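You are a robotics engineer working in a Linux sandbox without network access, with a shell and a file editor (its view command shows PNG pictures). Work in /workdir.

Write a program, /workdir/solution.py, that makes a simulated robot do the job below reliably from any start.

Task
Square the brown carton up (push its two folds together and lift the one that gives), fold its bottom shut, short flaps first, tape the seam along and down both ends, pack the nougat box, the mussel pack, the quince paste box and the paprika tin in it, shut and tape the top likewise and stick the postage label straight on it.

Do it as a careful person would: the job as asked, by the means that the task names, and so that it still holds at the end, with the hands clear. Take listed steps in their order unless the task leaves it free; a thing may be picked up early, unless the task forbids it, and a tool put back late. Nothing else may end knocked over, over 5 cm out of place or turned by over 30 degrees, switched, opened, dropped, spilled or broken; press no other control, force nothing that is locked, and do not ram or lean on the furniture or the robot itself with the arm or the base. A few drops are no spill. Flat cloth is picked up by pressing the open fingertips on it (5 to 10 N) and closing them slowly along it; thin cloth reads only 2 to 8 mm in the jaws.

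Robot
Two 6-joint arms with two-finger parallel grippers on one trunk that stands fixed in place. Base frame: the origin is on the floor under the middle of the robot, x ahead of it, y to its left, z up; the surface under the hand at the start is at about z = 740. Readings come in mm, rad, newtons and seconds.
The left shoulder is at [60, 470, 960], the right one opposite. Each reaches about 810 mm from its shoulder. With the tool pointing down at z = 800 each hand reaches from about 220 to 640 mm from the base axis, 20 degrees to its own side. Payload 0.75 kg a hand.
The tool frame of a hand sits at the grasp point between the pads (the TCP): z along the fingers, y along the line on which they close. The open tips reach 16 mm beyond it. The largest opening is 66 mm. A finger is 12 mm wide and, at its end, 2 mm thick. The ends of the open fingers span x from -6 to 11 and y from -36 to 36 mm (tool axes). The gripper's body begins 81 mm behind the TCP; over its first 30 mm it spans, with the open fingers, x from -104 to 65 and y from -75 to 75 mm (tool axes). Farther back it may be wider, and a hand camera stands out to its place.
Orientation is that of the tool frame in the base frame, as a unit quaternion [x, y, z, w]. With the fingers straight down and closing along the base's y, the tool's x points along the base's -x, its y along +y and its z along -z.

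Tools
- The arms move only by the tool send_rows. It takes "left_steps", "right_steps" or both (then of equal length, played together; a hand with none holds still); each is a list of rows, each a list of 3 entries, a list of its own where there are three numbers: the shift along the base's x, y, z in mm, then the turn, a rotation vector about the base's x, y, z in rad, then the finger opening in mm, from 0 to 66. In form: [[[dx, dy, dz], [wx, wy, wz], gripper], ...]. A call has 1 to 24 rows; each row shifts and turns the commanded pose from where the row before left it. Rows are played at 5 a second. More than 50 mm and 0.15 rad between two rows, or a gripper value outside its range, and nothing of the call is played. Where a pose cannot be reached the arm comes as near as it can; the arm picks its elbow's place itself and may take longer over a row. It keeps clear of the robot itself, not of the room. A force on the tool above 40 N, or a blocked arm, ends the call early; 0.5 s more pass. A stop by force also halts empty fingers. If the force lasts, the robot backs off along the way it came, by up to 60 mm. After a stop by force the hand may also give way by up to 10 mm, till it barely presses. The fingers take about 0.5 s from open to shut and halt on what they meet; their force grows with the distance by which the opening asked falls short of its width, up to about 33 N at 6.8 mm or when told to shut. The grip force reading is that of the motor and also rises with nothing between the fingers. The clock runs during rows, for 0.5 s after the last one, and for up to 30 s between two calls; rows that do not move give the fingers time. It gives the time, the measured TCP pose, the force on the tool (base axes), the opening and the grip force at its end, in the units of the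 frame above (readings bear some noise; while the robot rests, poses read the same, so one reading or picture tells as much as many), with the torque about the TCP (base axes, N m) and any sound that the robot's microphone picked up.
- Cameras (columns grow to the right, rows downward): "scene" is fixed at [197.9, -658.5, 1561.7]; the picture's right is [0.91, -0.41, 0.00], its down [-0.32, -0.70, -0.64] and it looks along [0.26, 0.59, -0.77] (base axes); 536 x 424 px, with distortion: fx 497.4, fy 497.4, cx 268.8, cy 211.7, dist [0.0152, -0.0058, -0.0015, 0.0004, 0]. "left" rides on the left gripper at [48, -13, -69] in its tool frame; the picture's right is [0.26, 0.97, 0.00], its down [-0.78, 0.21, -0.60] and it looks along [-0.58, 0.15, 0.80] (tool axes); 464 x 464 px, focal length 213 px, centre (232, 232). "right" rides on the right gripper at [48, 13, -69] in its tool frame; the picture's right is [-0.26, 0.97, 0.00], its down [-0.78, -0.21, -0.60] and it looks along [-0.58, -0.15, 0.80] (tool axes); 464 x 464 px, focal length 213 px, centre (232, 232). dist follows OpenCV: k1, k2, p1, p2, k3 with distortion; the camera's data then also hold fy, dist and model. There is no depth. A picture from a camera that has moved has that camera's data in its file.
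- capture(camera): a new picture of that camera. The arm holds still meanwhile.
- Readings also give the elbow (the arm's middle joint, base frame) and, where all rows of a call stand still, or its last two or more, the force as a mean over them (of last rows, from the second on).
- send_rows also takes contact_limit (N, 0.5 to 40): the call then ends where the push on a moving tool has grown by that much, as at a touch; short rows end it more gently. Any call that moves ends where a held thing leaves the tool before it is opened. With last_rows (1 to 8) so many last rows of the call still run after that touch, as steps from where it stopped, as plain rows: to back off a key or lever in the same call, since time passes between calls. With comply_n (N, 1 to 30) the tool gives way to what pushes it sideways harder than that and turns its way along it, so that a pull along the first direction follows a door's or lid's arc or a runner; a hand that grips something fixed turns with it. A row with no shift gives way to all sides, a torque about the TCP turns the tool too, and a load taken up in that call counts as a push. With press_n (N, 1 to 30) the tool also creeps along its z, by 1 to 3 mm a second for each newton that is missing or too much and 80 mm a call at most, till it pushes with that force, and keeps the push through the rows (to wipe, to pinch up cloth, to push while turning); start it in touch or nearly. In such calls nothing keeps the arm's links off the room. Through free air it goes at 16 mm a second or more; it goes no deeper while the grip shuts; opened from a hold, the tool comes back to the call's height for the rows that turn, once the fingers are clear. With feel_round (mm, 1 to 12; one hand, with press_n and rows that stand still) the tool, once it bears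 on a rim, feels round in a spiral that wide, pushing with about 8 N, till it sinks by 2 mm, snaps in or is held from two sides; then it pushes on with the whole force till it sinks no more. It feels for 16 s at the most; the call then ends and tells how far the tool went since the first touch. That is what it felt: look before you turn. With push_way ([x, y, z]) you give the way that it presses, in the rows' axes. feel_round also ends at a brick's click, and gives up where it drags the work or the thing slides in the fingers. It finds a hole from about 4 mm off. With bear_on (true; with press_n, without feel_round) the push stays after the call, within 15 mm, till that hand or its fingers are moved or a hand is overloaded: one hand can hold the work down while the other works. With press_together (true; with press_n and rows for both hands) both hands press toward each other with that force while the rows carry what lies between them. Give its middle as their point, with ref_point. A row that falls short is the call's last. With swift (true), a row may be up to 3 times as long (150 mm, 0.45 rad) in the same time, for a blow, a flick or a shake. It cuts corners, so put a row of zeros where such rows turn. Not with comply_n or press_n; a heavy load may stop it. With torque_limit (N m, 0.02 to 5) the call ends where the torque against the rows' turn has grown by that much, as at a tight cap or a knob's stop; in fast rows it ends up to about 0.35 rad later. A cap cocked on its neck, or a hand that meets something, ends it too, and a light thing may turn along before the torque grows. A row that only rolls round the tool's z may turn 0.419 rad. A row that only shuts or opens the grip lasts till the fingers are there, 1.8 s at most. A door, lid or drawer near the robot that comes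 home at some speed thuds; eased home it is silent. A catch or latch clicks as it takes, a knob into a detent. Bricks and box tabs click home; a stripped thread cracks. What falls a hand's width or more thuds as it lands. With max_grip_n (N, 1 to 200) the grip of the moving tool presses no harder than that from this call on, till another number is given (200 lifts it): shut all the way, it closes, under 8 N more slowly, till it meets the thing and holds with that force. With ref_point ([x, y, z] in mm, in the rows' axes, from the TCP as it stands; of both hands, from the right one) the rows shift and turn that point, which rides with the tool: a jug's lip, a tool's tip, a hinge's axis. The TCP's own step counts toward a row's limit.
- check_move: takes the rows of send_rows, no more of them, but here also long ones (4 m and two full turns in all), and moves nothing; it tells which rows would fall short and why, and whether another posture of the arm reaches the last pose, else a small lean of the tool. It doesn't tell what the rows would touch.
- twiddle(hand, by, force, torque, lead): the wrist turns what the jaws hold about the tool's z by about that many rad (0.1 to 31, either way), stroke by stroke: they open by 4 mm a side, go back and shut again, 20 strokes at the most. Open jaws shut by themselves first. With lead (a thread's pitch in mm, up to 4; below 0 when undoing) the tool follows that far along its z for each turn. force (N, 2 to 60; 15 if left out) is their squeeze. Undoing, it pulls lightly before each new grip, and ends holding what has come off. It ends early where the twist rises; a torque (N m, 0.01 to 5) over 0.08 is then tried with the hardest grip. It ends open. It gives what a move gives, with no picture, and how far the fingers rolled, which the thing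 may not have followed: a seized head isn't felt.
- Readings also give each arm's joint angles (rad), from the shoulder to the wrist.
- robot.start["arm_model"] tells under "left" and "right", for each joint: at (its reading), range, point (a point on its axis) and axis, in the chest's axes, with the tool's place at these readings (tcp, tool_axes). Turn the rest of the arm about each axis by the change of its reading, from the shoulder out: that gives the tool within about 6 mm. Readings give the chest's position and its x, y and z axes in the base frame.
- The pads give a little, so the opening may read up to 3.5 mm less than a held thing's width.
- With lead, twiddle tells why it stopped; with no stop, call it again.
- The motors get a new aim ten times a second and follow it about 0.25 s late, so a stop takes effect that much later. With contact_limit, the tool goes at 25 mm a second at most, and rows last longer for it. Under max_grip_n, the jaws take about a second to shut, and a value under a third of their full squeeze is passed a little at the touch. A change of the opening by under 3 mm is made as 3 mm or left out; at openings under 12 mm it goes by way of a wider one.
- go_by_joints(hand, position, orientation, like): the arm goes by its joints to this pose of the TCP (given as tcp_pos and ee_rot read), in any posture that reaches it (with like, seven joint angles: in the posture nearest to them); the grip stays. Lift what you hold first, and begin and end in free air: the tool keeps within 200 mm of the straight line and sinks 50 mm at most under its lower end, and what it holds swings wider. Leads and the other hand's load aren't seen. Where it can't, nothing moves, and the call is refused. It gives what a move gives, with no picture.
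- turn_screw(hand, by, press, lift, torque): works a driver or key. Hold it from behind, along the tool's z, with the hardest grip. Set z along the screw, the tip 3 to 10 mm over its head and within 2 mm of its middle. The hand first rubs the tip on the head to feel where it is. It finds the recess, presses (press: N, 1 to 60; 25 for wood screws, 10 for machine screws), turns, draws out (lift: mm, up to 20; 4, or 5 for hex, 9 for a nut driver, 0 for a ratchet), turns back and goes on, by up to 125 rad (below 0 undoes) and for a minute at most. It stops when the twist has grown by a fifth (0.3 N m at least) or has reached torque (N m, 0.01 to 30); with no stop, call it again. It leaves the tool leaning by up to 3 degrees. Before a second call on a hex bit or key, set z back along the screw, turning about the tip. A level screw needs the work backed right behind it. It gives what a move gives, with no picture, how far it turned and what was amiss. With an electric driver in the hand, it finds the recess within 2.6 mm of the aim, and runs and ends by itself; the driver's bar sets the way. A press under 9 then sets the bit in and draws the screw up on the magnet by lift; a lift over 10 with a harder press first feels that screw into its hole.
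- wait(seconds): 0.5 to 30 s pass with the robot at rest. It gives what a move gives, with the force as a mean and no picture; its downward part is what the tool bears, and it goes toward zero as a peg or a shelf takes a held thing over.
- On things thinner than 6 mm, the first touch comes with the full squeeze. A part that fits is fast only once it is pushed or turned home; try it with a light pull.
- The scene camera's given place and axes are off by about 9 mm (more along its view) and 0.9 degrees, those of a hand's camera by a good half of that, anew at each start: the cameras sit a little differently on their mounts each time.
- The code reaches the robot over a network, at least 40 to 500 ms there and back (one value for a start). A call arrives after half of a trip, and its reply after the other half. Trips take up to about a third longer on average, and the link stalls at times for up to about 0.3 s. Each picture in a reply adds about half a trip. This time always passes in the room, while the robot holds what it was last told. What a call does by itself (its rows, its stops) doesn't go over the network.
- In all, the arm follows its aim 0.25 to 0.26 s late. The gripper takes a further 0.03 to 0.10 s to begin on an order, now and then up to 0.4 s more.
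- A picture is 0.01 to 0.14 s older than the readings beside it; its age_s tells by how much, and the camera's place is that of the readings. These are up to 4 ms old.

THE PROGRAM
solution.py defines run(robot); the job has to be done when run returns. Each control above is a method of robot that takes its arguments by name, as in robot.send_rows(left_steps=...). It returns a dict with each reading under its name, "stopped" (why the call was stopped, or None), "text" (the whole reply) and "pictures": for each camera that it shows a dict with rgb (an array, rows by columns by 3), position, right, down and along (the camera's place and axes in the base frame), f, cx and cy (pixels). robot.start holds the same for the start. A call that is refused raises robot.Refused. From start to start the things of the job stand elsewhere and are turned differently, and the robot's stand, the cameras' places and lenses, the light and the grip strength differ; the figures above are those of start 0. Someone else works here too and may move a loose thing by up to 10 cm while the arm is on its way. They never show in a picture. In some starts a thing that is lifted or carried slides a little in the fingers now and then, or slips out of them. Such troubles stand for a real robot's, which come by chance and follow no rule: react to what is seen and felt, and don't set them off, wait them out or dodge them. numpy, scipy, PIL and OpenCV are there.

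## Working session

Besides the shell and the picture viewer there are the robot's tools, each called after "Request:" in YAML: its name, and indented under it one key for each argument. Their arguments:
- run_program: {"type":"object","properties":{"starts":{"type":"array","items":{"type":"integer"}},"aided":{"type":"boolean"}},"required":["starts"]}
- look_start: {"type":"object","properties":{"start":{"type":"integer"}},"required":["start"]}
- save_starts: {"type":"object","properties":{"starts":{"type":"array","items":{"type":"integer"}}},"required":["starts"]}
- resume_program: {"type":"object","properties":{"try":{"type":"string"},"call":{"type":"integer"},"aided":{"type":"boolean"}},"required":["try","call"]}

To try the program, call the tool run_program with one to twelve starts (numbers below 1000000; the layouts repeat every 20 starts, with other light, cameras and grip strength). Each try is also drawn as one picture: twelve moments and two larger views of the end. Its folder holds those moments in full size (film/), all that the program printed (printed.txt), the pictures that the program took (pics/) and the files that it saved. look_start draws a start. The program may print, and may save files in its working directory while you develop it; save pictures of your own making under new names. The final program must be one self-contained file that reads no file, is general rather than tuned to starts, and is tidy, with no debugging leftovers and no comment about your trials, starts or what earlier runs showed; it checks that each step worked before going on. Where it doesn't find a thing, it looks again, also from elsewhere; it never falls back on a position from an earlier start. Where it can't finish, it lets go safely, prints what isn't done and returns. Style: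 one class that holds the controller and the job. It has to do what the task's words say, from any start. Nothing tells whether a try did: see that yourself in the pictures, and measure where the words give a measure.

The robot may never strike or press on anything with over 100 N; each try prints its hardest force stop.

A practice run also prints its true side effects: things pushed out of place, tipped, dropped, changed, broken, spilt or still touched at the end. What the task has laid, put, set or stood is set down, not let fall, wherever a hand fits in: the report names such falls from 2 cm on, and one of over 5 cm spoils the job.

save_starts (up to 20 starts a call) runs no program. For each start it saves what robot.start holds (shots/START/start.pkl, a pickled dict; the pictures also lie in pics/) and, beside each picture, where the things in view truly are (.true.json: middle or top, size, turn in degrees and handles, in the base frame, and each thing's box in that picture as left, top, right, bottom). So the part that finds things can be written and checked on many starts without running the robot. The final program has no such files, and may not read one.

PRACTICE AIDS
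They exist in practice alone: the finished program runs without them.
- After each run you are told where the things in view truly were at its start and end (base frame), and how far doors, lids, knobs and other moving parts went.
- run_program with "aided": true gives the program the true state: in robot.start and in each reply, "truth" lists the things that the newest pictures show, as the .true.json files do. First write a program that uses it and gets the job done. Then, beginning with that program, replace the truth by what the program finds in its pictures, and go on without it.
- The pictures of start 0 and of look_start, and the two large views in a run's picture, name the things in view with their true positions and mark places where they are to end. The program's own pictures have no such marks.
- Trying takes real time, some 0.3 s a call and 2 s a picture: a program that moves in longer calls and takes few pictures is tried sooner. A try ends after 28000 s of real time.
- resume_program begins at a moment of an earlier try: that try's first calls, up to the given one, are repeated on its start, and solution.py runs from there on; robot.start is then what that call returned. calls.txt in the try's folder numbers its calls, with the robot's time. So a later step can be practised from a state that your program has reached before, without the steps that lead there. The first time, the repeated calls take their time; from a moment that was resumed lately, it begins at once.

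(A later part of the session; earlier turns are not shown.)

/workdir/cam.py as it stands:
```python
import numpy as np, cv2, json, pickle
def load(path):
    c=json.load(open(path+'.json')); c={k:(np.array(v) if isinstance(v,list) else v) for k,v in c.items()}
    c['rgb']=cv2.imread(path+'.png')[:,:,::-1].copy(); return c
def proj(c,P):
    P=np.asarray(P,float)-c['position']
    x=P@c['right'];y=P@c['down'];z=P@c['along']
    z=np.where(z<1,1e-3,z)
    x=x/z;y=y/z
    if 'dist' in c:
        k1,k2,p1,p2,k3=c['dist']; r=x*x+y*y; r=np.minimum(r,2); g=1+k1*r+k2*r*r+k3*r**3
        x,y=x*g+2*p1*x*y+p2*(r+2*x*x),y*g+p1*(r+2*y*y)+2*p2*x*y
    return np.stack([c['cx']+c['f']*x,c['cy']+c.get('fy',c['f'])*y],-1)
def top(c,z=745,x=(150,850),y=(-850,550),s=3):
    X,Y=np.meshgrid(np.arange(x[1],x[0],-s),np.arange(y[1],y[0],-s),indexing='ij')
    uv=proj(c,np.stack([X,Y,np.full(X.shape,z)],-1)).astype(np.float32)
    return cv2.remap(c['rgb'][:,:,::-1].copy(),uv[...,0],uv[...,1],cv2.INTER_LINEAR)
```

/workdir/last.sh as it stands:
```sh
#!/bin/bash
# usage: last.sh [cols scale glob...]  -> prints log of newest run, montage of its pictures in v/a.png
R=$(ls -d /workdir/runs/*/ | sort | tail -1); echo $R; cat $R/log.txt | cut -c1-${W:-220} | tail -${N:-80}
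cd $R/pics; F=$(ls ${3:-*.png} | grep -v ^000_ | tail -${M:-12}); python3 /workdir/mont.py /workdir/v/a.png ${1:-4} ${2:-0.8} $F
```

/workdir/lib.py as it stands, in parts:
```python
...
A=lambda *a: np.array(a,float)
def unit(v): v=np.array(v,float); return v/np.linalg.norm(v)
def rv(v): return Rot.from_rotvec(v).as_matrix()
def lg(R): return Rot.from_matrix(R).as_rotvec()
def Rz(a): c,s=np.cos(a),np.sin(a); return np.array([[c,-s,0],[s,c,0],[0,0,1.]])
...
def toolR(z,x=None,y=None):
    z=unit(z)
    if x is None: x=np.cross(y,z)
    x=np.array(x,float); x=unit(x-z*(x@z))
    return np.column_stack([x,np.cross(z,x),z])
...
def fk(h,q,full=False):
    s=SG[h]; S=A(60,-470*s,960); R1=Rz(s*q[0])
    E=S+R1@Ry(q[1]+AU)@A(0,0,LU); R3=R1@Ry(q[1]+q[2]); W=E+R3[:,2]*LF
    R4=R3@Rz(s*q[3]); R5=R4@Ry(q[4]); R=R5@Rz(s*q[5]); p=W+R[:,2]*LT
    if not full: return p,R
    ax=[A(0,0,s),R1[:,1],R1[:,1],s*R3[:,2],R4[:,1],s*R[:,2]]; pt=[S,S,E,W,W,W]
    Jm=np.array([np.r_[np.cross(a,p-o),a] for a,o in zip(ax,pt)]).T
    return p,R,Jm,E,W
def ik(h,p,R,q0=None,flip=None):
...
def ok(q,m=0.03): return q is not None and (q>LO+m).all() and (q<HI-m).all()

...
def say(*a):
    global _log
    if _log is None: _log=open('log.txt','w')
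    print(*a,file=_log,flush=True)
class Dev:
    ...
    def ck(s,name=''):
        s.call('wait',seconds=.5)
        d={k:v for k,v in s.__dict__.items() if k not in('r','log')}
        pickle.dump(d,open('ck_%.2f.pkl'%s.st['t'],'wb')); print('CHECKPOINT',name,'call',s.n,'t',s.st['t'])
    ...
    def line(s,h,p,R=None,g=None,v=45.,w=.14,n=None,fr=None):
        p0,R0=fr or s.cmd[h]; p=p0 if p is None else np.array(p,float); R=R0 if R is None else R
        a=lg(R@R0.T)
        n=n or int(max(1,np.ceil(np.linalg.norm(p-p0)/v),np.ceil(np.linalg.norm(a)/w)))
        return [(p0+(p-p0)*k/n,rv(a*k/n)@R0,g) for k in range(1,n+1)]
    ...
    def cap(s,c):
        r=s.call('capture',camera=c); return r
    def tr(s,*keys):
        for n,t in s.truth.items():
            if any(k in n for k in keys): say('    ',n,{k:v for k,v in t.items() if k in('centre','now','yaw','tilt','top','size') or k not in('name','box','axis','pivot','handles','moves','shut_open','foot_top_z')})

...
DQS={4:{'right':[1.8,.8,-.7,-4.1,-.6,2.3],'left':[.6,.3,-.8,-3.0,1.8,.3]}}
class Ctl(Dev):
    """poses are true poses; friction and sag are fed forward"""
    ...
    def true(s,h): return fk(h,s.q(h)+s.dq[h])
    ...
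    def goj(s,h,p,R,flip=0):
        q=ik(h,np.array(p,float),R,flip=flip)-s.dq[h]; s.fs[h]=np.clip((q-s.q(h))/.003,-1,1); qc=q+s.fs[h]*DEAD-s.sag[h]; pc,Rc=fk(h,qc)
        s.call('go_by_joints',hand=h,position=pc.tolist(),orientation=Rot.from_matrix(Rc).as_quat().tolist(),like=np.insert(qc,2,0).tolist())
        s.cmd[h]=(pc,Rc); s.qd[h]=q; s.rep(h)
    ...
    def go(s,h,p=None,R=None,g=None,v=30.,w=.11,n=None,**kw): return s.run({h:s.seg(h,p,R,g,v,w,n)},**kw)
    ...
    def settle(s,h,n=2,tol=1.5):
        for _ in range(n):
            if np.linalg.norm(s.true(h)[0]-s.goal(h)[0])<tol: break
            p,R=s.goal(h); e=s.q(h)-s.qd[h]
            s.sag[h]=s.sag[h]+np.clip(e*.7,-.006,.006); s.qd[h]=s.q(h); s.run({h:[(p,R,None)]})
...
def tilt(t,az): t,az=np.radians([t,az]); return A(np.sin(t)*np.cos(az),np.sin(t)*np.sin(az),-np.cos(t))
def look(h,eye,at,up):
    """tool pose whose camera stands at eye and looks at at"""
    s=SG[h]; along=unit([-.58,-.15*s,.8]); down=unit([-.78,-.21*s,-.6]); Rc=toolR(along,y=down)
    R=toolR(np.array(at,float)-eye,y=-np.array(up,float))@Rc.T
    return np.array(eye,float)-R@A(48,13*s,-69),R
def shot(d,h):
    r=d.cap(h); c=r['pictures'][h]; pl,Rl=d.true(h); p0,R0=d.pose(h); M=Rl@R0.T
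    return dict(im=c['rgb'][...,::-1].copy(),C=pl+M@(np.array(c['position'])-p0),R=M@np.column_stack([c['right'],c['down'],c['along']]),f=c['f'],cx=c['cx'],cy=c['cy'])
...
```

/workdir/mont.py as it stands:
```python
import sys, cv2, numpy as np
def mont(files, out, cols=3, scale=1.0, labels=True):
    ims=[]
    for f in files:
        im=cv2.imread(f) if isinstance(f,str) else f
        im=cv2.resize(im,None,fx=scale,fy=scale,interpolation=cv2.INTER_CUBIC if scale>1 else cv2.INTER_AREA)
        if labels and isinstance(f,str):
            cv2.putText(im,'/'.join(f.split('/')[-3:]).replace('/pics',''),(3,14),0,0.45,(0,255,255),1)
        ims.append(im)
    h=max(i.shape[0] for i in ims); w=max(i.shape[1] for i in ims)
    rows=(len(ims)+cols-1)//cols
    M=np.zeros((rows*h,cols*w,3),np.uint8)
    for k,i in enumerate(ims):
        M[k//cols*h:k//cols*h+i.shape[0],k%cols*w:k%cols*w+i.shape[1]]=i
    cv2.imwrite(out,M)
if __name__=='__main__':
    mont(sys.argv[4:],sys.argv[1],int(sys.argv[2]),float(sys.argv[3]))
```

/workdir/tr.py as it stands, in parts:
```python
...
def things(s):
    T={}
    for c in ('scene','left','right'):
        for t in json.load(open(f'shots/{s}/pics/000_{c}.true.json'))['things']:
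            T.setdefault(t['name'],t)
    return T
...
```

```bash
cd /workdir && W=190 M=12 ./last.sh 4 .95
```

```text
/workdir/runs/020_start6/
[-0.07  0.39  2.13  0.    0.62  3.07]
[1] r 403 -495 870 | e -0 0 -1 | F 10 -2 -2
[2] r 403 -497 802 | e 0 -2 1 | F 3 1 4
[3] r 403 -496 772 | e -0 -1 1 | F 2 -0 4
[4] r 402 -495 769 | e -1 0 -2 | F -3 -2 4
[5] r 404 -494 771 | e 1 1 -0 | F -1 0 -7
[7] r 404 -494 772 | e 1 1 1 | F 5 1 -0 | gap 21.7 gf 32.6
[10] r 402 -493 917 | e -1 2 -4 | F 1 1 -12 | gap 21.7 gf 33.0
     red tape gun {'centre': [453.0, -479.0, 884.0], 'size': [307.0, 125.0, 58.0], 'yaw': 0.0, 'tilt': 38}
[12] r 338 -250 1075 | e -2 0 -5 | F 10 -1 -7 | gap 21.7 gf 33.2
     red tape gun {'centre': [393.0, -218.0, 1067.0], 'size': [307.0, 125.0, 58.0], 'yaw': 41.0, 'tilt': 107}
roller [ 492.11 -257.68  948.56]
none [ 492.11 -127.68  948.56]
none [ 492.11 -127.68 1008.56]
none [ 562.11 -147.68  918.56]
none [ 432.11 -147.68  878.56]
none [ 522.11 -167.68 1058.56]
```

View /workdir/v/a.png

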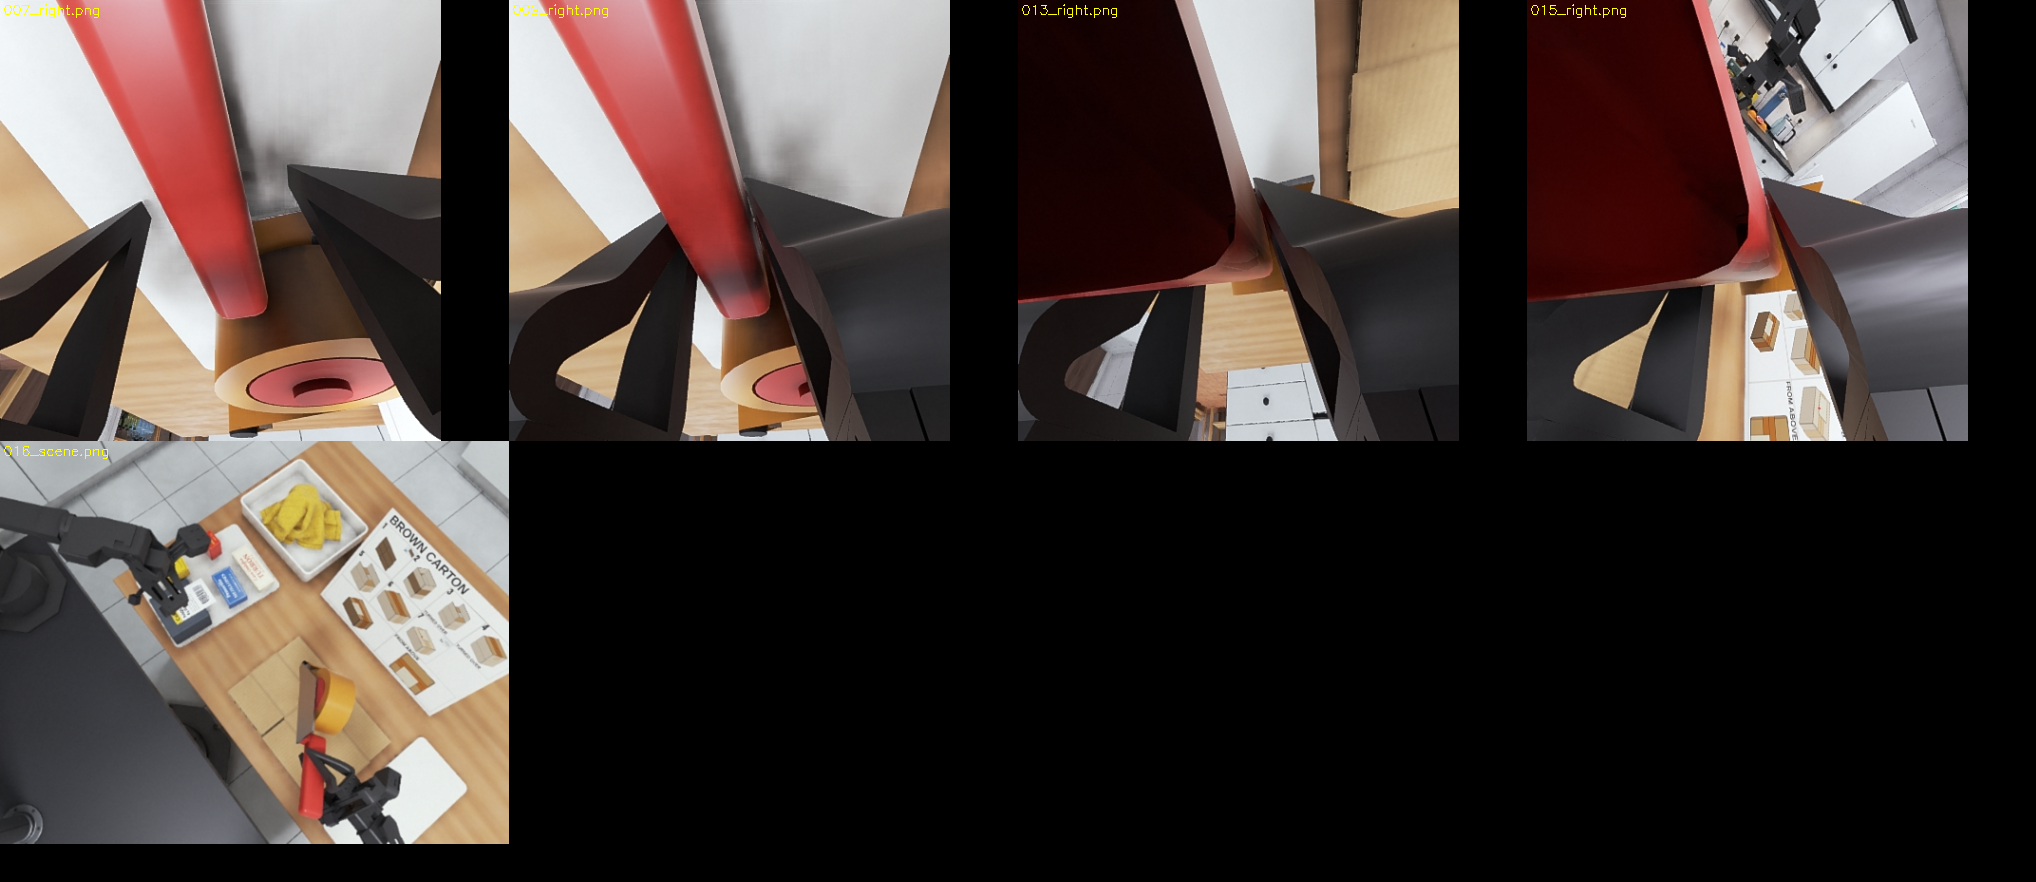

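```bash
cd /workdir && cat >> lib.py <<'EOF'
def view(d,h,eye,at):
    best=None; eye=A(*eye); at=A(*at); n=unit(at-eye); u0=unit(np.cross(n,A(.3,.5,.8)))
    for az in range(0,360,15):
        p,R=look(h,eye,at,rv(n*np.radians(az))@u0)
        for f in (0,1):
            q=ik(h,p,R,flip=f)
            if ok(q,.1) and abs(q[4])>.15:
                c=np.abs(q-d.q(h)).sum()
                if best is None or c<best[0]: best=(c,p,R,f)
    if best is None: say('none',eye); return
    try: d.goj(h,*best[1:]); return shot(d,h)
    except d.r.Refused as e: say(e)
EOF
cat > solution.py <<'EOF'
import sys; sys.path.insert(0,'/workdir')
from lib import *
def run(robot):
    d=Ctl(robot,DQS[6]); out=[]; G=A(459,-477,777)
    R=toolR(tilt(45,0),[1,0,0]); P=G+A(-52,-18,-9)
    say(ik('right',P,R,flip=0),ik('right',P,R,flip=1))
    f=0 if ok(ik('right',P,R,flip=0)) else 1
    d.goj('right',P+[-20,0,100],R,f); d.go('right',P+[-20,0,40]); d.go('right',P,v=10); d.settle('right'); d.cap('right')
    d.go('right',g=0,n=4); d.cap('right'); d.ck('gripped')
    d.go('right',P+[0,0,150],v=15); d.cap('right'); d.cap('scene'); d.tr('red tape')
    Rg=np.column_stack([A(0,0,-1),A(1,0,0),A(0,-1,0)]); R2=Rg@R
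    say(ik('right',A(420,-100,1120),R2,flip=0),ik('right',A(420,-100,1120),R2,flip=1))
    d.go('left',A(350,250,1050))
    d.goj('right',A(420,-120,1120),R2,0 if ok(ik('right',A(420,-120,1120),R2,flip=0)) else 1); d.cap('right'); d.cap('scene'); d.tr('red tape'); d.ck('held')
    p,R=d.true('right'); ro=p+Rg@A(194,-32,9); say('roller',ro)
    for e in ((0,150,20),(60,130,20),(-90,110,20),(30,110,-60),(-110,50,0)):
        c=view(d,'left',ro+A(*e),ro+[0,0,10])
        if c: out.append(c)
    pickle.dump((out,d.true('right')),open('gun.pkl','wb'))
EOF
```

```text
(no output)
```

Request:
run_program:
  starts: [6]
  aided: true

```text
start 6: the program crashed; ended at 14 s after 12 calls; force stops 0; side effects: pc gun is still touched; picture: runs/021_start6/film.png
truly, at the start (base frame, mm): brown carton middle [431.0, -128.0, 742.0], turned -90.0 degrees; nougat box middle [572.0, 200.0, 759.0], turned 87.0 degrees; brown carton inside top [388.0, -128.0, 816.0], turned -90.0 degrees; mussel pack middle [486.0, 193.0, 762.0], turned 82.0 degrees; quince paste box middle [398.0, 326.0, 766.0], turned 81.0 degrees; paprika tin middle [518.0, 315.0, 781.0], turned 91.0 degrees; postage label middle [372.0, 203.0, 823.0], turned 85.0 degrees; label feeder middle [346.0, 206.0, 785.0], turned 85.0 degrees; brown carton left bottom flap middle [349.0, -95.0, 748.0], turned to 0.0 degrees (shut 90.0, open 0.0); brown carton front bottom flap middle [345.0, -128.0, 742.0], turned to 0.0 degrees (shut 90.0, open 0.0); brown carton left wall middle [431.0, -95.0, 748.0], turned to 2.0 degrees (shut 90.0, open 0.0); parcel board middle [451.0, 246.0, 744.0], turned 85.0 degrees; brown carton left top flap middle [512.0, -95.0, 748.0], turned to 0.0 degrees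 (shut 90.0, open 0.0); brown carton back bottom flap middle [346.0, -273.0, 751.0], turned to 0.0 degrees (shut 90.0, open 0.0); brown carton front top flap middle [516.0, -128.0, 742.0], turned to 0.0 degrees (shut 90.0, open 0.0); brown carton back wall middle [431.0, -273.0, 751.0], turned to 178.0 degrees (shut 90.0, open 0.0)
truly, at the end (base frame, mm): brown carton middle [431.0, -128.0, 742.0], turned -90.0 degrees; nougat box middle [572.0, 200.0, 759.0], turned 87.0 degrees; brown carton inside top [388.0, -128.0, 816.0], turned -90.0 degrees; mussel pack middle [486.0, 193.0, 762.0], turned 82.0 degrees; quince paste box middle [398.0, 326.0, 766.0], turned 81.0 degrees; paprika tin middle [518.0, 315.0, 781.0], turned 91.0 degrees; postage label middle [372.0, 203.0, 823.0], turned 85.0 degrees; red tape gun middle [454.0, -480.0, 921.0], turned 0.0 degrees; tape gun board middle [460.0, -490.0, 744.0], turned -90.0 degrees; label feeder middle [346.0, 206.0, 785.0], turned 85.0 degrees; brown carton back wall middle [431.0, -273.0, 751.0], turned to 178.0 degrees (shut 90.0, open 0.0); brown carton back bottom flap middle [346.0, -273.0, 751.0], turned to 0.0 degrees (shut 90.0, open 0.0); brown carton back top flap middle [516.0, -273.0, 751.0], turned to 0.0 degrees (shut 90.0, open 0.0); parcel board middle [451.0, 246.0, 744.0], turned 85.0 degrees; brown carton front bottom flap middle [345.0, -128.0, 742.0], turned to 0.0 degrees (shut 90.0, open 0.0); brown carton front top flap middle [516.0, -128.0, 742.0], turned to 0.0 degrees (shut 90.0, open 0.0)
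truly, parts that move: brown carton left bottom flap turns from 90 (shut) to 0 (open) degrees: 0 at the start, 0 to 0 on the way, 0 at the end; brown carton front bottom flap turns from 90 (shut) to 0 (open) degrees: 0 at the start, 0 to 0 on the way, 0 at the end; brown carton left wall turns from 90 (shut) to 0 (open) degrees: 2 at the start, 2 to 2 on the way, 2 at the end; brown carton left top flap turns from 90 (shut) to 0 (open) degrees: 0 at the start, 0 to 0 on the way, 0 at the end; brown carton back bottom flap turns from 90 (shut) to 0 (open) degrees: 0 at the start, 0 to 0 on the way, 0 at the end; brown carton front top flap turns from 90 (shut) to 0 (open) degrees: 0 at the start, 0 to 0 on the way, 0 at the end; brown carton back wall turns from 90 (shut) to 0 (open) degrees: 178 at the start, 178 to 178 on the way, 178 at the end; brown carton back top flap turns from 90 (shut) to 0 (open) degrees: 0 at the start, 0 to 0 on the way, 0 at the end
CHECKPOINT gripped call 7 t 9.3
Traceback (most recent call last):
  File "solution.py", line 14, in run
    d.goj('right',A(420,-120,1120),R2,0 if ok(ik('right',A(420,-120,1120),R2,flip=0)) else 1); d.cap('right'); d.cap('scene'); d.tr('red tape'); d.ck('held')
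    ~~~~~^^^^^^^^^^^^^^^^^^^^^^^^^^^^^^^^^^^^^^^^^^^^^^^^^^^^^^^^^^^^^^^^^^^^^^^^^^^^^^^^^^^^
  File "/workdir/lib.py", line 128, in goj
    s.call('go_by_joints',hand=h,position=pc.tolist(),orientation=Rot.from_matrix(Rc).as_quat().tolist(),like=np.insert(qc,2,0).tolist())
    ~~~~~~^^^^^^^^^^^^^^^^^^^^^^^^^^^^^^^^^^^^^^^^^^^^^^^^^^^^^^^^^^^^^^^^^^^^^^^^^^^^^^^^^^^^^^^^^^^^^^^^^^^^^^^^^^^^^^^^^^^^^^^^^^^^^^^
  File "/workdir/lib.py", line 67, in call
    r=getattr(s.r,name)(**kw); s.n+=1
Refused: it found no way there; nothing moved
```

```bash
cd /workdir && W=190 M=12 ./last.sh 4 .9
```

```text
/workdir/runs/021_start6/
[-0.12  0.43  2.62  3.01  0.69  0.02] [-0.12  0.43  2.62 -0.13 -0.69 -3.12]
[1] r 387 -496 869 | e 0 -1 1 | F 8 -3 -6
[2] r 387 -496 810 | e -0 -1 2 | F 4 1 5
[3] r 407 -496 768 | e 0 -1 -0 | F -5 -0 7
[5] r 409 -495 768 | e 2 -0 0 | F -6 1 4 | gap 22.0 gf 33.3
[8] r 404 -496 913 | e -3 -1 -5 | F 0 -0 -4 | gap 21.7 gf 32.9
     red tape gun {'centre': [453.0, -479.0, 921.0], 'size': [307.0, 125.0, 58.0], 'yaw': 0.0, 'tilt': 5}
[ 0.57  0.23  1.26  0.68  1.24 -1.1 ] [ 0.57  0.23  1.26 -2.46 -1.24  2.05]
[11] l 350 250 1057 | e -0 0 7 | F 9 -8 2
```

View /workdir/v/a.png

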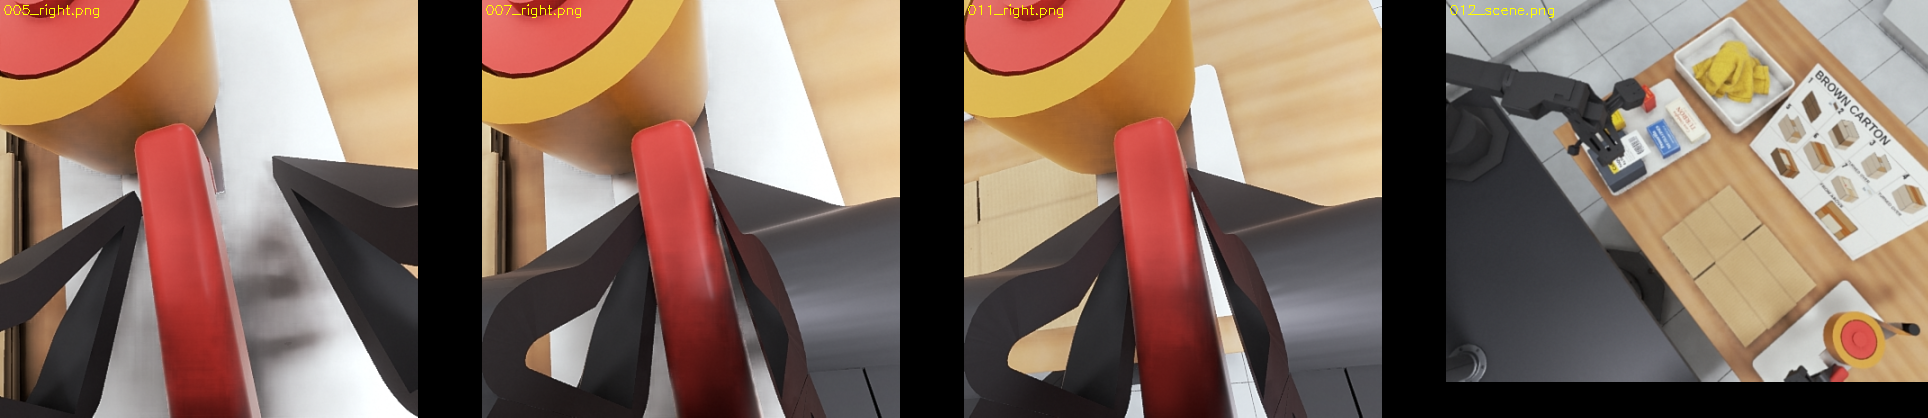

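```bash
cd /workdir
cat >> lib.py <<'EOF'
def jmove(d,h,*qs,w=.12,v=40.,**kw):
    """joint-space path through the true joint vectors qs"""
    q0=d.qd[h]+d.dq[h]; P=[]
    for q in qs:
        ps=[fk(h,q0+(q-q0)*k/20) for k in range(21)]
        n=int(np.ceil(max(20*max(np.linalg.norm(a[0]-b[0]) for a,b in zip(ps,ps[1:]))/v,20*max(np.linalg.norm(lg(a[1]@b[1].T)) for a,b in zip(ps,ps[1:]))/w,np.abs(q-q0).max()/.2,1)))
        P+=[fk(h,q0+(q-q0)*k/n)+(None,) for k in range(1,n+1)]; q0=q
    r=d.run({h:P},**kw); say('    q',d.q(h)); return r
EOF
cat > solution.py <<'EOF'
import sys; sys.path.insert(0,'/workdir')
from lib import *
def run(robot):
    d=Ctl(robot,DQS[6]); out=[]; G=A(459,-477,777)
    R=toolR(tilt(45,0),[1,0,0]); P=G+A(-52,-18,-9)
    d.go('right',P+[0,0,300],v=25)
    Rg=np.column_stack([A(0,0,-1),A(1,0,0),A(0,-1,0)]); R2=Rg@R
    d.go('left',A(350,250,1050))
    jmove(d,'right',ik('right',A(420,-120,1120),R2,flip=0)); d.cap('right'); d.cap('scene'); d.tr('red tape'); d.ck('held')
    p,R=d.true('right'); ro=p+Rg@A(194,-32,9); say('roller',ro)
    for e in ((0,150,20),(60,130,20),(-90,110,20),(30,110,-60),(-110,50,0)):
        c=view(d,'left',ro+A(*e),ro+[0,0,10])
        if c: out.append(c)
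    pickle.dump((out,d.true('right')),open('gun.pkl','wb'))
EOF
```

```text
(no output)
```

Request:
resume_program:
  try: "runs/021_start6"
  call: 7
  aided: true

```text
start 6: the program ran to its end; ended at 31 s after 15 calls; force stops 0; side effects: pc gun is still touched; carton left is still touched; picture: runs/022_start6/film.png
truly, at the start (base frame, mm): brown carton middle [431.0, -128.0, 742.0], turned -90.0 degrees; nougat box middle [572.0, 200.0, 759.0], turned 87.0 degrees; brown carton inside top [388.0, -128.0, 816.0], turned -90.0 degrees; mussel pack middle [486.0, 193.0, 762.0], turned 82.0 degrees; quince paste box middle [398.0, 326.0, 766.0], turned 81.0 degrees; paprika tin middle [518.0, 315.0, 781.0], turned 91.0 degrees; postage label middle [372.0, 203.0, 823.0], turned 85.0 degrees; label feeder middle [346.0, 206.0, 785.0], turned 85.0 degrees; brown carton left bottom flap middle [349.0, -95.0, 748.0], turned to 0.0 degrees (shut 90.0, open 0.0); brown carton front bottom flap middle [345.0, -128.0, 742.0], turned to 0.0 degrees (shut 90.0, open 0.0); brown carton left wall middle [431.0, -95.0, 748.0], turned to 2.0 degrees (shut 90.0, open 0.0); parcel board middle [451.0, 246.0, 744.0], turned 85.0 degrees; brown carton left top flap middle [512.0, -95.0, 748.0], turned to 0.0 degrees (shut 90.0, open 0.0); brown carton back bottom flap middle [346.0, -273.0, 751.0], turned to 0.0 degrees (shut 90.0, open 0.0); brown carton front top flap middle [516.0, -128.0, 742.0], turned to 0.0 degrees (shut 90.0, open 0.0); brown carton back wall middle [431.0, -273.0, 751.0], turned to 178.0 degrees (shut 90.0, open 0.0)
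truly, at the end (base frame, mm): nougat box middle [572.0, 200.0, 759.0], turned 87.0 degrees; brown carton inside top [363.0, -176.0, 816.0], turned -80.0 degrees; mussel pack middle [486.0, 193.0, 762.0], turned 82.0 degrees; quince paste box middle [398.0, 326.0, 766.0], turned 81.0 degrees; paprika tin middle [518.0, 315.0, 781.0], turned 91.0 degrees; postage label middle [372.0, 203.0, 823.0], turned 85.0 degrees; brown carton left wall middle [399.0, -137.0, 748.0], turned to 2.1 degrees (shut 90.0, open 0.0); red tape gun middle [450.0, -132.0, 912.0], turned -64.0 degrees; brown carton left bottom flap middle [319.0, -150.0, 748.0], turned to 0.0 degrees (shut 90.0, open 0.0); brown carton front bottom flap middle [320.0, -183.0, 742.0], turned to 0.0 degrees (shut 90.0, open 0.0); brown carton left top flap middle [479.0, -123.0, 748.0], turned to 0.0 degrees (shut 90.0, open 0.0); brown carton back wall middle [429.0, -312.0, 751.0], turned to 178.0 degrees (shut 90.0, open 0.0); brown carton back bottom flap middle [345.0, -326.0, 751.0], turned to 0.0 degrees (shut 90.0, open 0.0); brown carton back top flap middle [512.0, -298.0, 751.0], turned to 0.0 degrees (shut 90.0, open 0.0); label feeder middle [346.0, 206.0, 785.0], turned 85.0 degrees; carton leaflet middle [770.0, -180.0, 873.0], turned -90.0 degrees
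truly, parts that move: brown carton left bottom flap turns from 90 (shut) to 0 (open) degrees: 0 at the start, 0 to 0 on the way, 0 at the end; brown carton front bottom flap turns from 90 (shut) to 0 (open) degrees: 0 at the start, 0 to 0 on the way, 0 at the end; brown carton left wall turns from 90 (shut) to 0 (open) degrees: 2 at the start, 2 to 2.1 on the way, 2.1 at the end; brown carton left top flap turns from 90 (shut) to 0 (open) degrees: 0 at the start, 0 to 0 on the way, 0 at the end; brown carton back bottom flap turns from 90 (shut) to 0 (open) degrees: 0 at the start, 0 to 0 on the way, 0 at the end; brown carton front top flap turns from 90 (shut) to 0 (open) degrees: 0 at the start, 0 to 0 on the way, 0 at the end; brown carton back wall turns from 90 (shut) to 0 (open) degrees: 178 at the start, 178 to 178 on the way, 178 at the end; brown carton back top flap turns from 90 (shut) to 0 (open) degrees: 0 at the start, 0 to 0 on the way, 0 at the end
loaded /workdir/runs/021_start6/ck_9.30.pkl
CHECKPOINT held call 14 t 23.1
```

```bash
cd /workdir && W=190 M=12 ./last.sh 4 .9
```

```text
/workdir/runs/022_start6/
[8] r 404 -495 906 | e -3 -0 -162 | F 0 -1 -4 | gap 21.7 gf 33.2
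[9] l 350 250 1055 | e -0 0 5 | F 10 -8 3
[11] r 431 -121 958 | e 11 -1 -162 | F -11 -6 -6 | gap 21.7 gf 33.2
    q [ 0.53  0.33  1.63  0.78  0.94 -1.43]
     red tape gun {'centre': [448.0, -129.0, 910.0], 'size': [307.0, 125.0, 58.0], 'yaw': 61.0, 'tilt': 91}
roller [ 398.58 -128.56  763.9 ]
[15] l 401 -64 781 | e 2 -1 4 | F -5 9 9
[17] l 423 -80 785 | e -1 -4 8 | F -11 10 12
[19] l 367 -85 781 | e 5 -0 4 | F 9 -10 -3
none [428.58 -18.56 703.9 ]
[21] l 372 -121 796 | e 7 -6 27 | F -5 15 22
```

View /workdir/v/a.png

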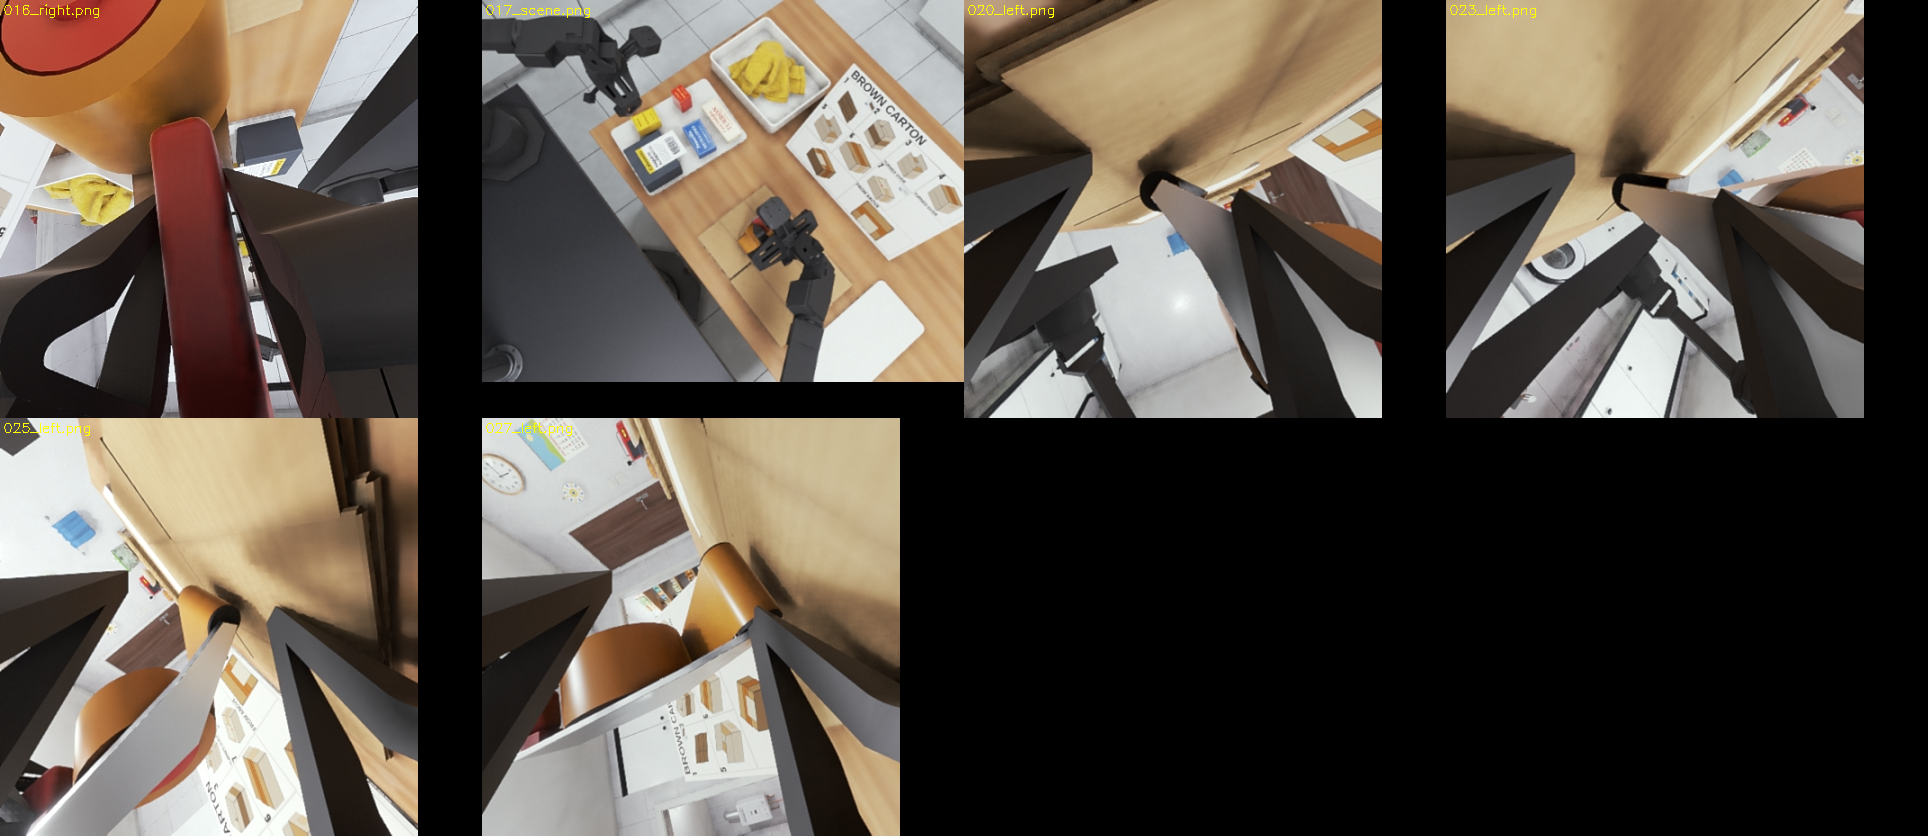

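```bash
cd /workdir && cut -c1-330 runs/022_start6/calls.txt | sed -n 7,13p; python3 - <<'EOF'
import cv2
from mont import mont
P='runs/022_start6/pics/'
f=lambda n,x,y,w,h:cv2.resize((255*(cv2.imread(P+n)[y:y+h,x:x+w]/255.)**.7).astype('u1'),None,fx=4,fy=4,interpolation=cv2.INTER_CUBIC)
mont([f('020_left.png',180,160,130,110),f('023_left.png',170,160,130,110),f('027_left.png',210,130,130,130)],'v/a.png',3,1)
EOF
```

```text
7 9.3 s wait
8 11.4 s send_rows
9 12.8 s send_rows
10 18.2 s send_rows
11 21.8 s send_rows
12 21.9 s capture
13 22.0 s capture
```

View /workdir/v/a.png

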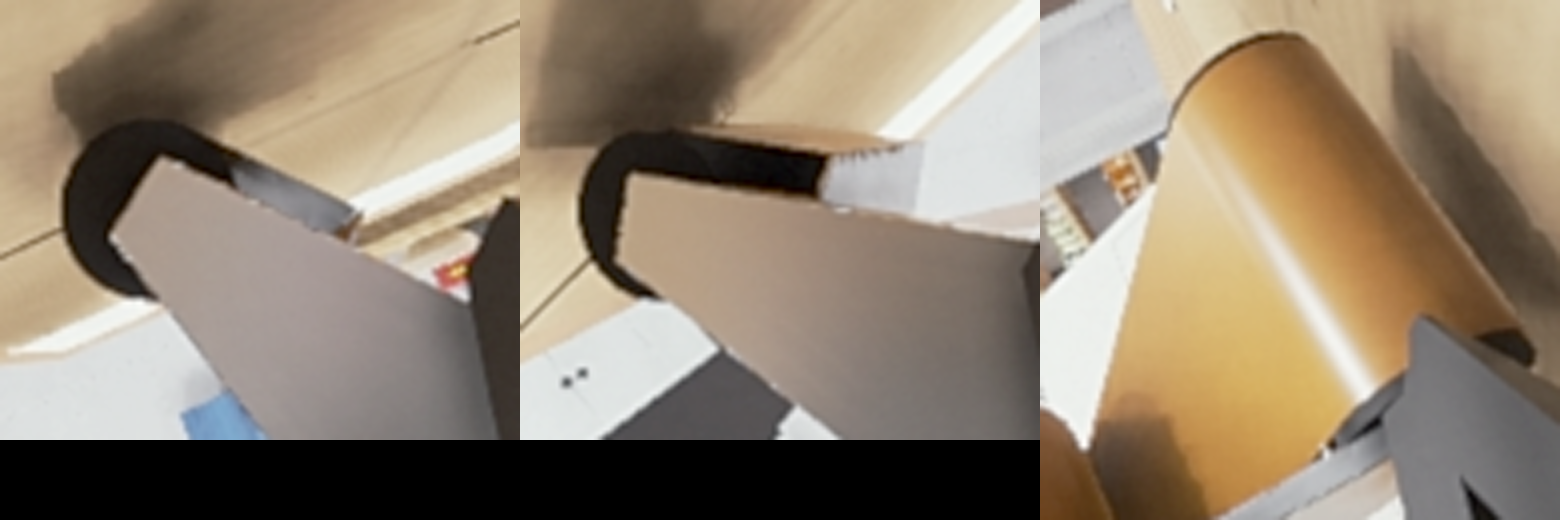

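```bash
cd /workdir && cat > solution.py <<'EOF'
import sys; sys.path.insert(0,'/workdir')
from lib import *
def run(robot):
    d=Ctl(robot,DQS[6]); out=[]; G=A(459,-477,777)
    R=toolR(tilt(45,0),[1,0,0]); P=G+A(-52,-18,-9)
    say(d.q('right'))
    for z in (100,150,200,250,300): say(z,ik('right',P+[0,0,z],R,flip=0)-d.dq['right'])
    r=robot.check_move(right_steps=[[[0,0,25],[0,0,0],0]]*12); say(r['text'])
    r=d.go('right',P+[0,0,300],v=25); say(r['text']); say(r['stopped']); say(list(r))
EOF
```

```text
(no output)
```

Request:
resume_program:
  try: "runs/021_start6"
  call: 7

```text
start 6: the program ran to its end; ended at 11 s after 2 calls; force stops 0; side effects: pc gun is still touched; picture: runs/023_start6/film.png
truly, at the start (base frame, mm): brown carton middle [431.0, -128.0, 742.0], turned -90.0 degrees; nougat box middle [572.0, 200.0, 759.0], turned 87.0 degrees; brown carton inside top [388.0, -128.0, 816.0], turned -90.0 degrees; mussel pack middle [486.0, 193.0, 762.0], turned 82.0 degrees; quince paste box middle [398.0, 326.0, 766.0], turned 81.0 degrees; paprika tin middle [518.0, 315.0, 781.0], turned 91.0 degrees; postage label middle [372.0, 203.0, 823.0], turned 85.0 degrees; label feeder middle [346.0, 206.0, 785.0], turned 85.0 degrees; brown carton left bottom flap middle [349.0, -95.0, 748.0], turned to 0.0 degrees (shut 90.0, open 0.0); brown carton front bottom flap middle [345.0, -128.0, 742.0], turned to 0.0 degrees (shut 90.0, open 0.0); brown carton left wall middle [431.0, -95.0, 748.0], turned to 2.0 degrees (shut 90.0, open 0.0); parcel board middle [451.0, 246.0, 744.0], turned 85.0 degrees; brown carton left top flap middle [512.0, -95.0, 748.0], turned to 0.0 degrees (shut 90.0, open 0.0); brown carton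 back bottom flap middle [346.0, -273.0, 751.0], turned to 0.0 degrees (shut 90.0, open 0.0); brown carton front top flap middle [516.0, -128.0, 742.0], turned to 0.0 degrees (shut 90.0, open 0.0); brown carton back wall middle [431.0, -273.0, 751.0], turned to 178.0 degrees (shut 90.0, open 0.0)
truly, at the end (base frame, mm): brown carton middle [431.0, -128.0, 742.0], turned -90.0 degrees; nougat box middle [572.0, 200.0, 759.0], turned 87.0 degrees; brown carton inside top [388.0, -128.0, 816.0], turned -90.0 degrees; mussel pack middle [486.0, 193.0, 762.0], turned 82.0 degrees; quince paste box middle [398.0, 326.0, 766.0], turned 81.0 degrees; paprika tin middle [518.0, 315.0, 781.0], turned 91.0 degrees; postage label middle [372.0, 203.0, 823.0], turned 85.0 degrees; red tape gun middle [454.0, -479.0, 914.0], turned 0.0 degrees; tape gun board middle [460.0, -490.0, 744.0], turned -90.0 degrees; label feeder middle [346.0, 206.0, 785.0], turned 85.0 degrees; brown carton back wall middle [431.0, -273.0, 751.0], turned to 178.0 degrees (shut 90.0, open 0.0); brown carton back bottom flap middle [346.0, -273.0, 751.0], turned to 0.0 degrees (shut 90.0, open 0.0); brown carton back top flap middle [516.0, -273.0, 751.0], turned to 0.0 degrees (shut 90.0, open 0.0); parcel board middle [451.0, 246.0, 744.0], turned 85.0 degrees; brown carton left bottom flap middle [349.0, -95.0, 748.0], turned to 0.0 degrees (shut 90.0, open 0.0); brown carton left wall middle [431.0, -95.0, 748.0], turned to 2.0 degrees (shut 90.0, open 0.0)
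truly, parts that move: brown carton left bottom flap turns from 90 (shut) to 0 (open) degrees: 0 at the start, 0 to 0 on the way, 0 at the end; brown carton front bottom flap turns from 90 (shut) to 0 (open) degrees: 0 at the start, 0 to 0 on the way, 0 at the end; brown carton left wall turns from 90 (shut) to 0 (open) degrees: 2 at the start, 2 to 2 on the way, 2 at the end; brown carton left top flap turns from 90 (shut) to 0 (open) degrees: 0 at the start, 0 to 0 on the way, 0 at the end; brown carton back bottom flap turns from 90 (shut) to 0 (open) degrees: 0 at the start, 0 to 0 on the way, 0 at the end; brown carton front top flap turns from 90 (shut) to 0 (open) degrees: 0 at the start, 0 to 0 on the way, 0 at the end; brown carton back wall turns from 90 (shut) to 0 (open) degrees: 178 at the start, 178 to 178 on the way, 178 at the end; brown carton right wall turns from 90 (shut) to 0 (open) degrees: 2 at the start, 2 to 2 on the way, 2 at the end
loaded /workdir/runs/021_start6/ck_9.30.pkl
```

```bash
cd /workdir && cut -c1-900 runs/023_start6/log.txt
```

```text
[-0.13  0.45  2.59  3.    0.73  0.02]
100 [-0.13 -0.03  2.6   2.76  0.27  0.3 ]
150 [-0.13 -0.22  2.54  1.23  0.13  1.83]
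200 [-0.13 -0.35  2.45  0.32  0.31  2.75]
250 [-0.13 -0.44  2.33  0.19  0.5   2.9 ]
300 [-0.13 -0.48  2.19  0.14  0.69  2.95]
every row is in reach
[8] r 403 -495 905 | e -4 -0 -163 | F 0 -1 -5 | gap 21.7 gf 33.2
t: 11.3
left_tcp_pos: [317.3, 158.0, 1031.6]
left_ee_rot: [0.001, 1.0, 0.005, -0.002]
left_force: [-0.6, 0.4, -0.2]
left_moment: [-0.16, -0.06, -0.01]
left_finger_gap: 66.1
left_grasp_force: 0.1
left_joint angles: [0.883, 0.161, 0.0, 1.459, -0.003, 1.532, 0.88]
left_elbow: [128.0, 387.0, 1246.8]
right_tcp_pos: [410.3, -490.5, 909.1]
right_ee_rot: [0.923, 0.001, 0.384, -0.013]
right_force: [0.4, -0.7, -4.6]
right_moment: [0.17, 0.19, 0.17]
right_finger_gap: 21.7
right_grasp_force: 33.2
right_joint angles: [-0.124, -0.19, 0.0, 2.566, 1.723, 0.115, 1.339]
right_elbow: [62.0, -470.0, 1265.9]
right hand out of reach, approached as far as the arm can: row 6 (row 6: the arm can't take that pose from this posture; short by 7.0 mm and 0.017 rad)
right joints allow a turn about the tool's z of: [1.745, -4.538]
chest position: [0.0, -0.2, 960.0]
chest axes: [[1.0, 0.0, -0.0001], [0.0, 1.0, 0.0001], [0.0001, -0.0001, 1.0]]
None
['stopped', 'text', 't', 'left_tcp_pos', 'left_ee_rot', 'left_force', 'left_moment', 'left_finger_gap', 'left_grasp_force', 'left_joint angles', 'left_elbow', 'right_tcp_pos', 'right_ee_rot', 'right_force', 'right_moment', 'right_finger_gap', 'right_grasp_force', 'right_joint angles', 'right_elbow', 'right hand out of reach, approached as far as the arm can', "right joints allow a turn about the tool's z of", 'chest position', 'chest axes', 'pictures']
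```

```bash
cd /workdir
cat tr.py; cat > lay.py <<'EOF'
from lib import *
from mont import mont
from tr import things
import cam
ims=[]
for s in range(20):
    c=cam.load(f'shots/{s}/pics/000_scene'); st=3.4
    a,b=np.meshgrid(np.arange(520,-800,-st),np.arange(900,50,-st)); P=np.stack([b,a,np.full_like(a,740)],-1)
    uv=cam.proj(c,P.reshape(-1,3)).reshape(*a.shape,2).astype('f'); im=cv2.remap(cv2.imread(f'shots/{s}/pics/000_scene.png'),uv[...,0],uv[...,1],1)
    px=lambda p:(int((520-p[1])/st),int((900-p[0])/st))
    T=things(s); T=T if isinstance(T,dict) else {t['name']:t for t in T}
    for n,t in T.items():
        if 'size' in t and 'centre' in t:
            R=Rz(np.radians(t['yaw']))[:2,:2]; w,h=t['size'][:2]; C=[(-w/2,-h/2),(w/2,-h/2),(w/2,h/2),(-w/2,h/2)]
            if n=='brown carton': C=[(-105,-121),(250,-121),(250,121),(-105,121)]
            cv2.polylines(im,[np.array([px(t['centre'][:2]+R@A(*k)) for k in C])],True,(255,0,0),1)
    for r in (600,720): cv2.circle(im,px((60,470)),int(r/st),(0,200,0),1)
    cv2.line(im,px((900,0)),px((0,0)),(0,0,255),1); cv2.line(im,px((400,600)),px((400,-900)),(0,0,255),1); cv2.putText(im,str(s),(3,18),0,.6,(0,255,255),2); ims.append(im)
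mont(ims,'v/a.png',5,1)
EOF
python3 lay.py
```

```text
import json,glob
def things(s):
    T={}
    for c in ('scene','left','right'):
        for t in json.load(open(f'shots/{s}/pics/000_{c}.true.json'))['things']:
            T.setdefault(t['name'],t)
    return T
if __name__=='__main__':
    A=[things(s) for s in range(20)]
    names=[]
    for T in A:
        for n in T:
            if n not in names: names.append(n)
    for n in names:
        print('==',n)
        for s,T in enumerate(A):
            if n in T:
                t=T[n]
                if 'flap' in n or 'wall' in n:
                    if s>2: continue
                print(s,' '.join(f'{k}={v}' for k,v in t.items() if k not in('name','box','tilt')).replace('.0,',',').replace('.0]',']'))
```

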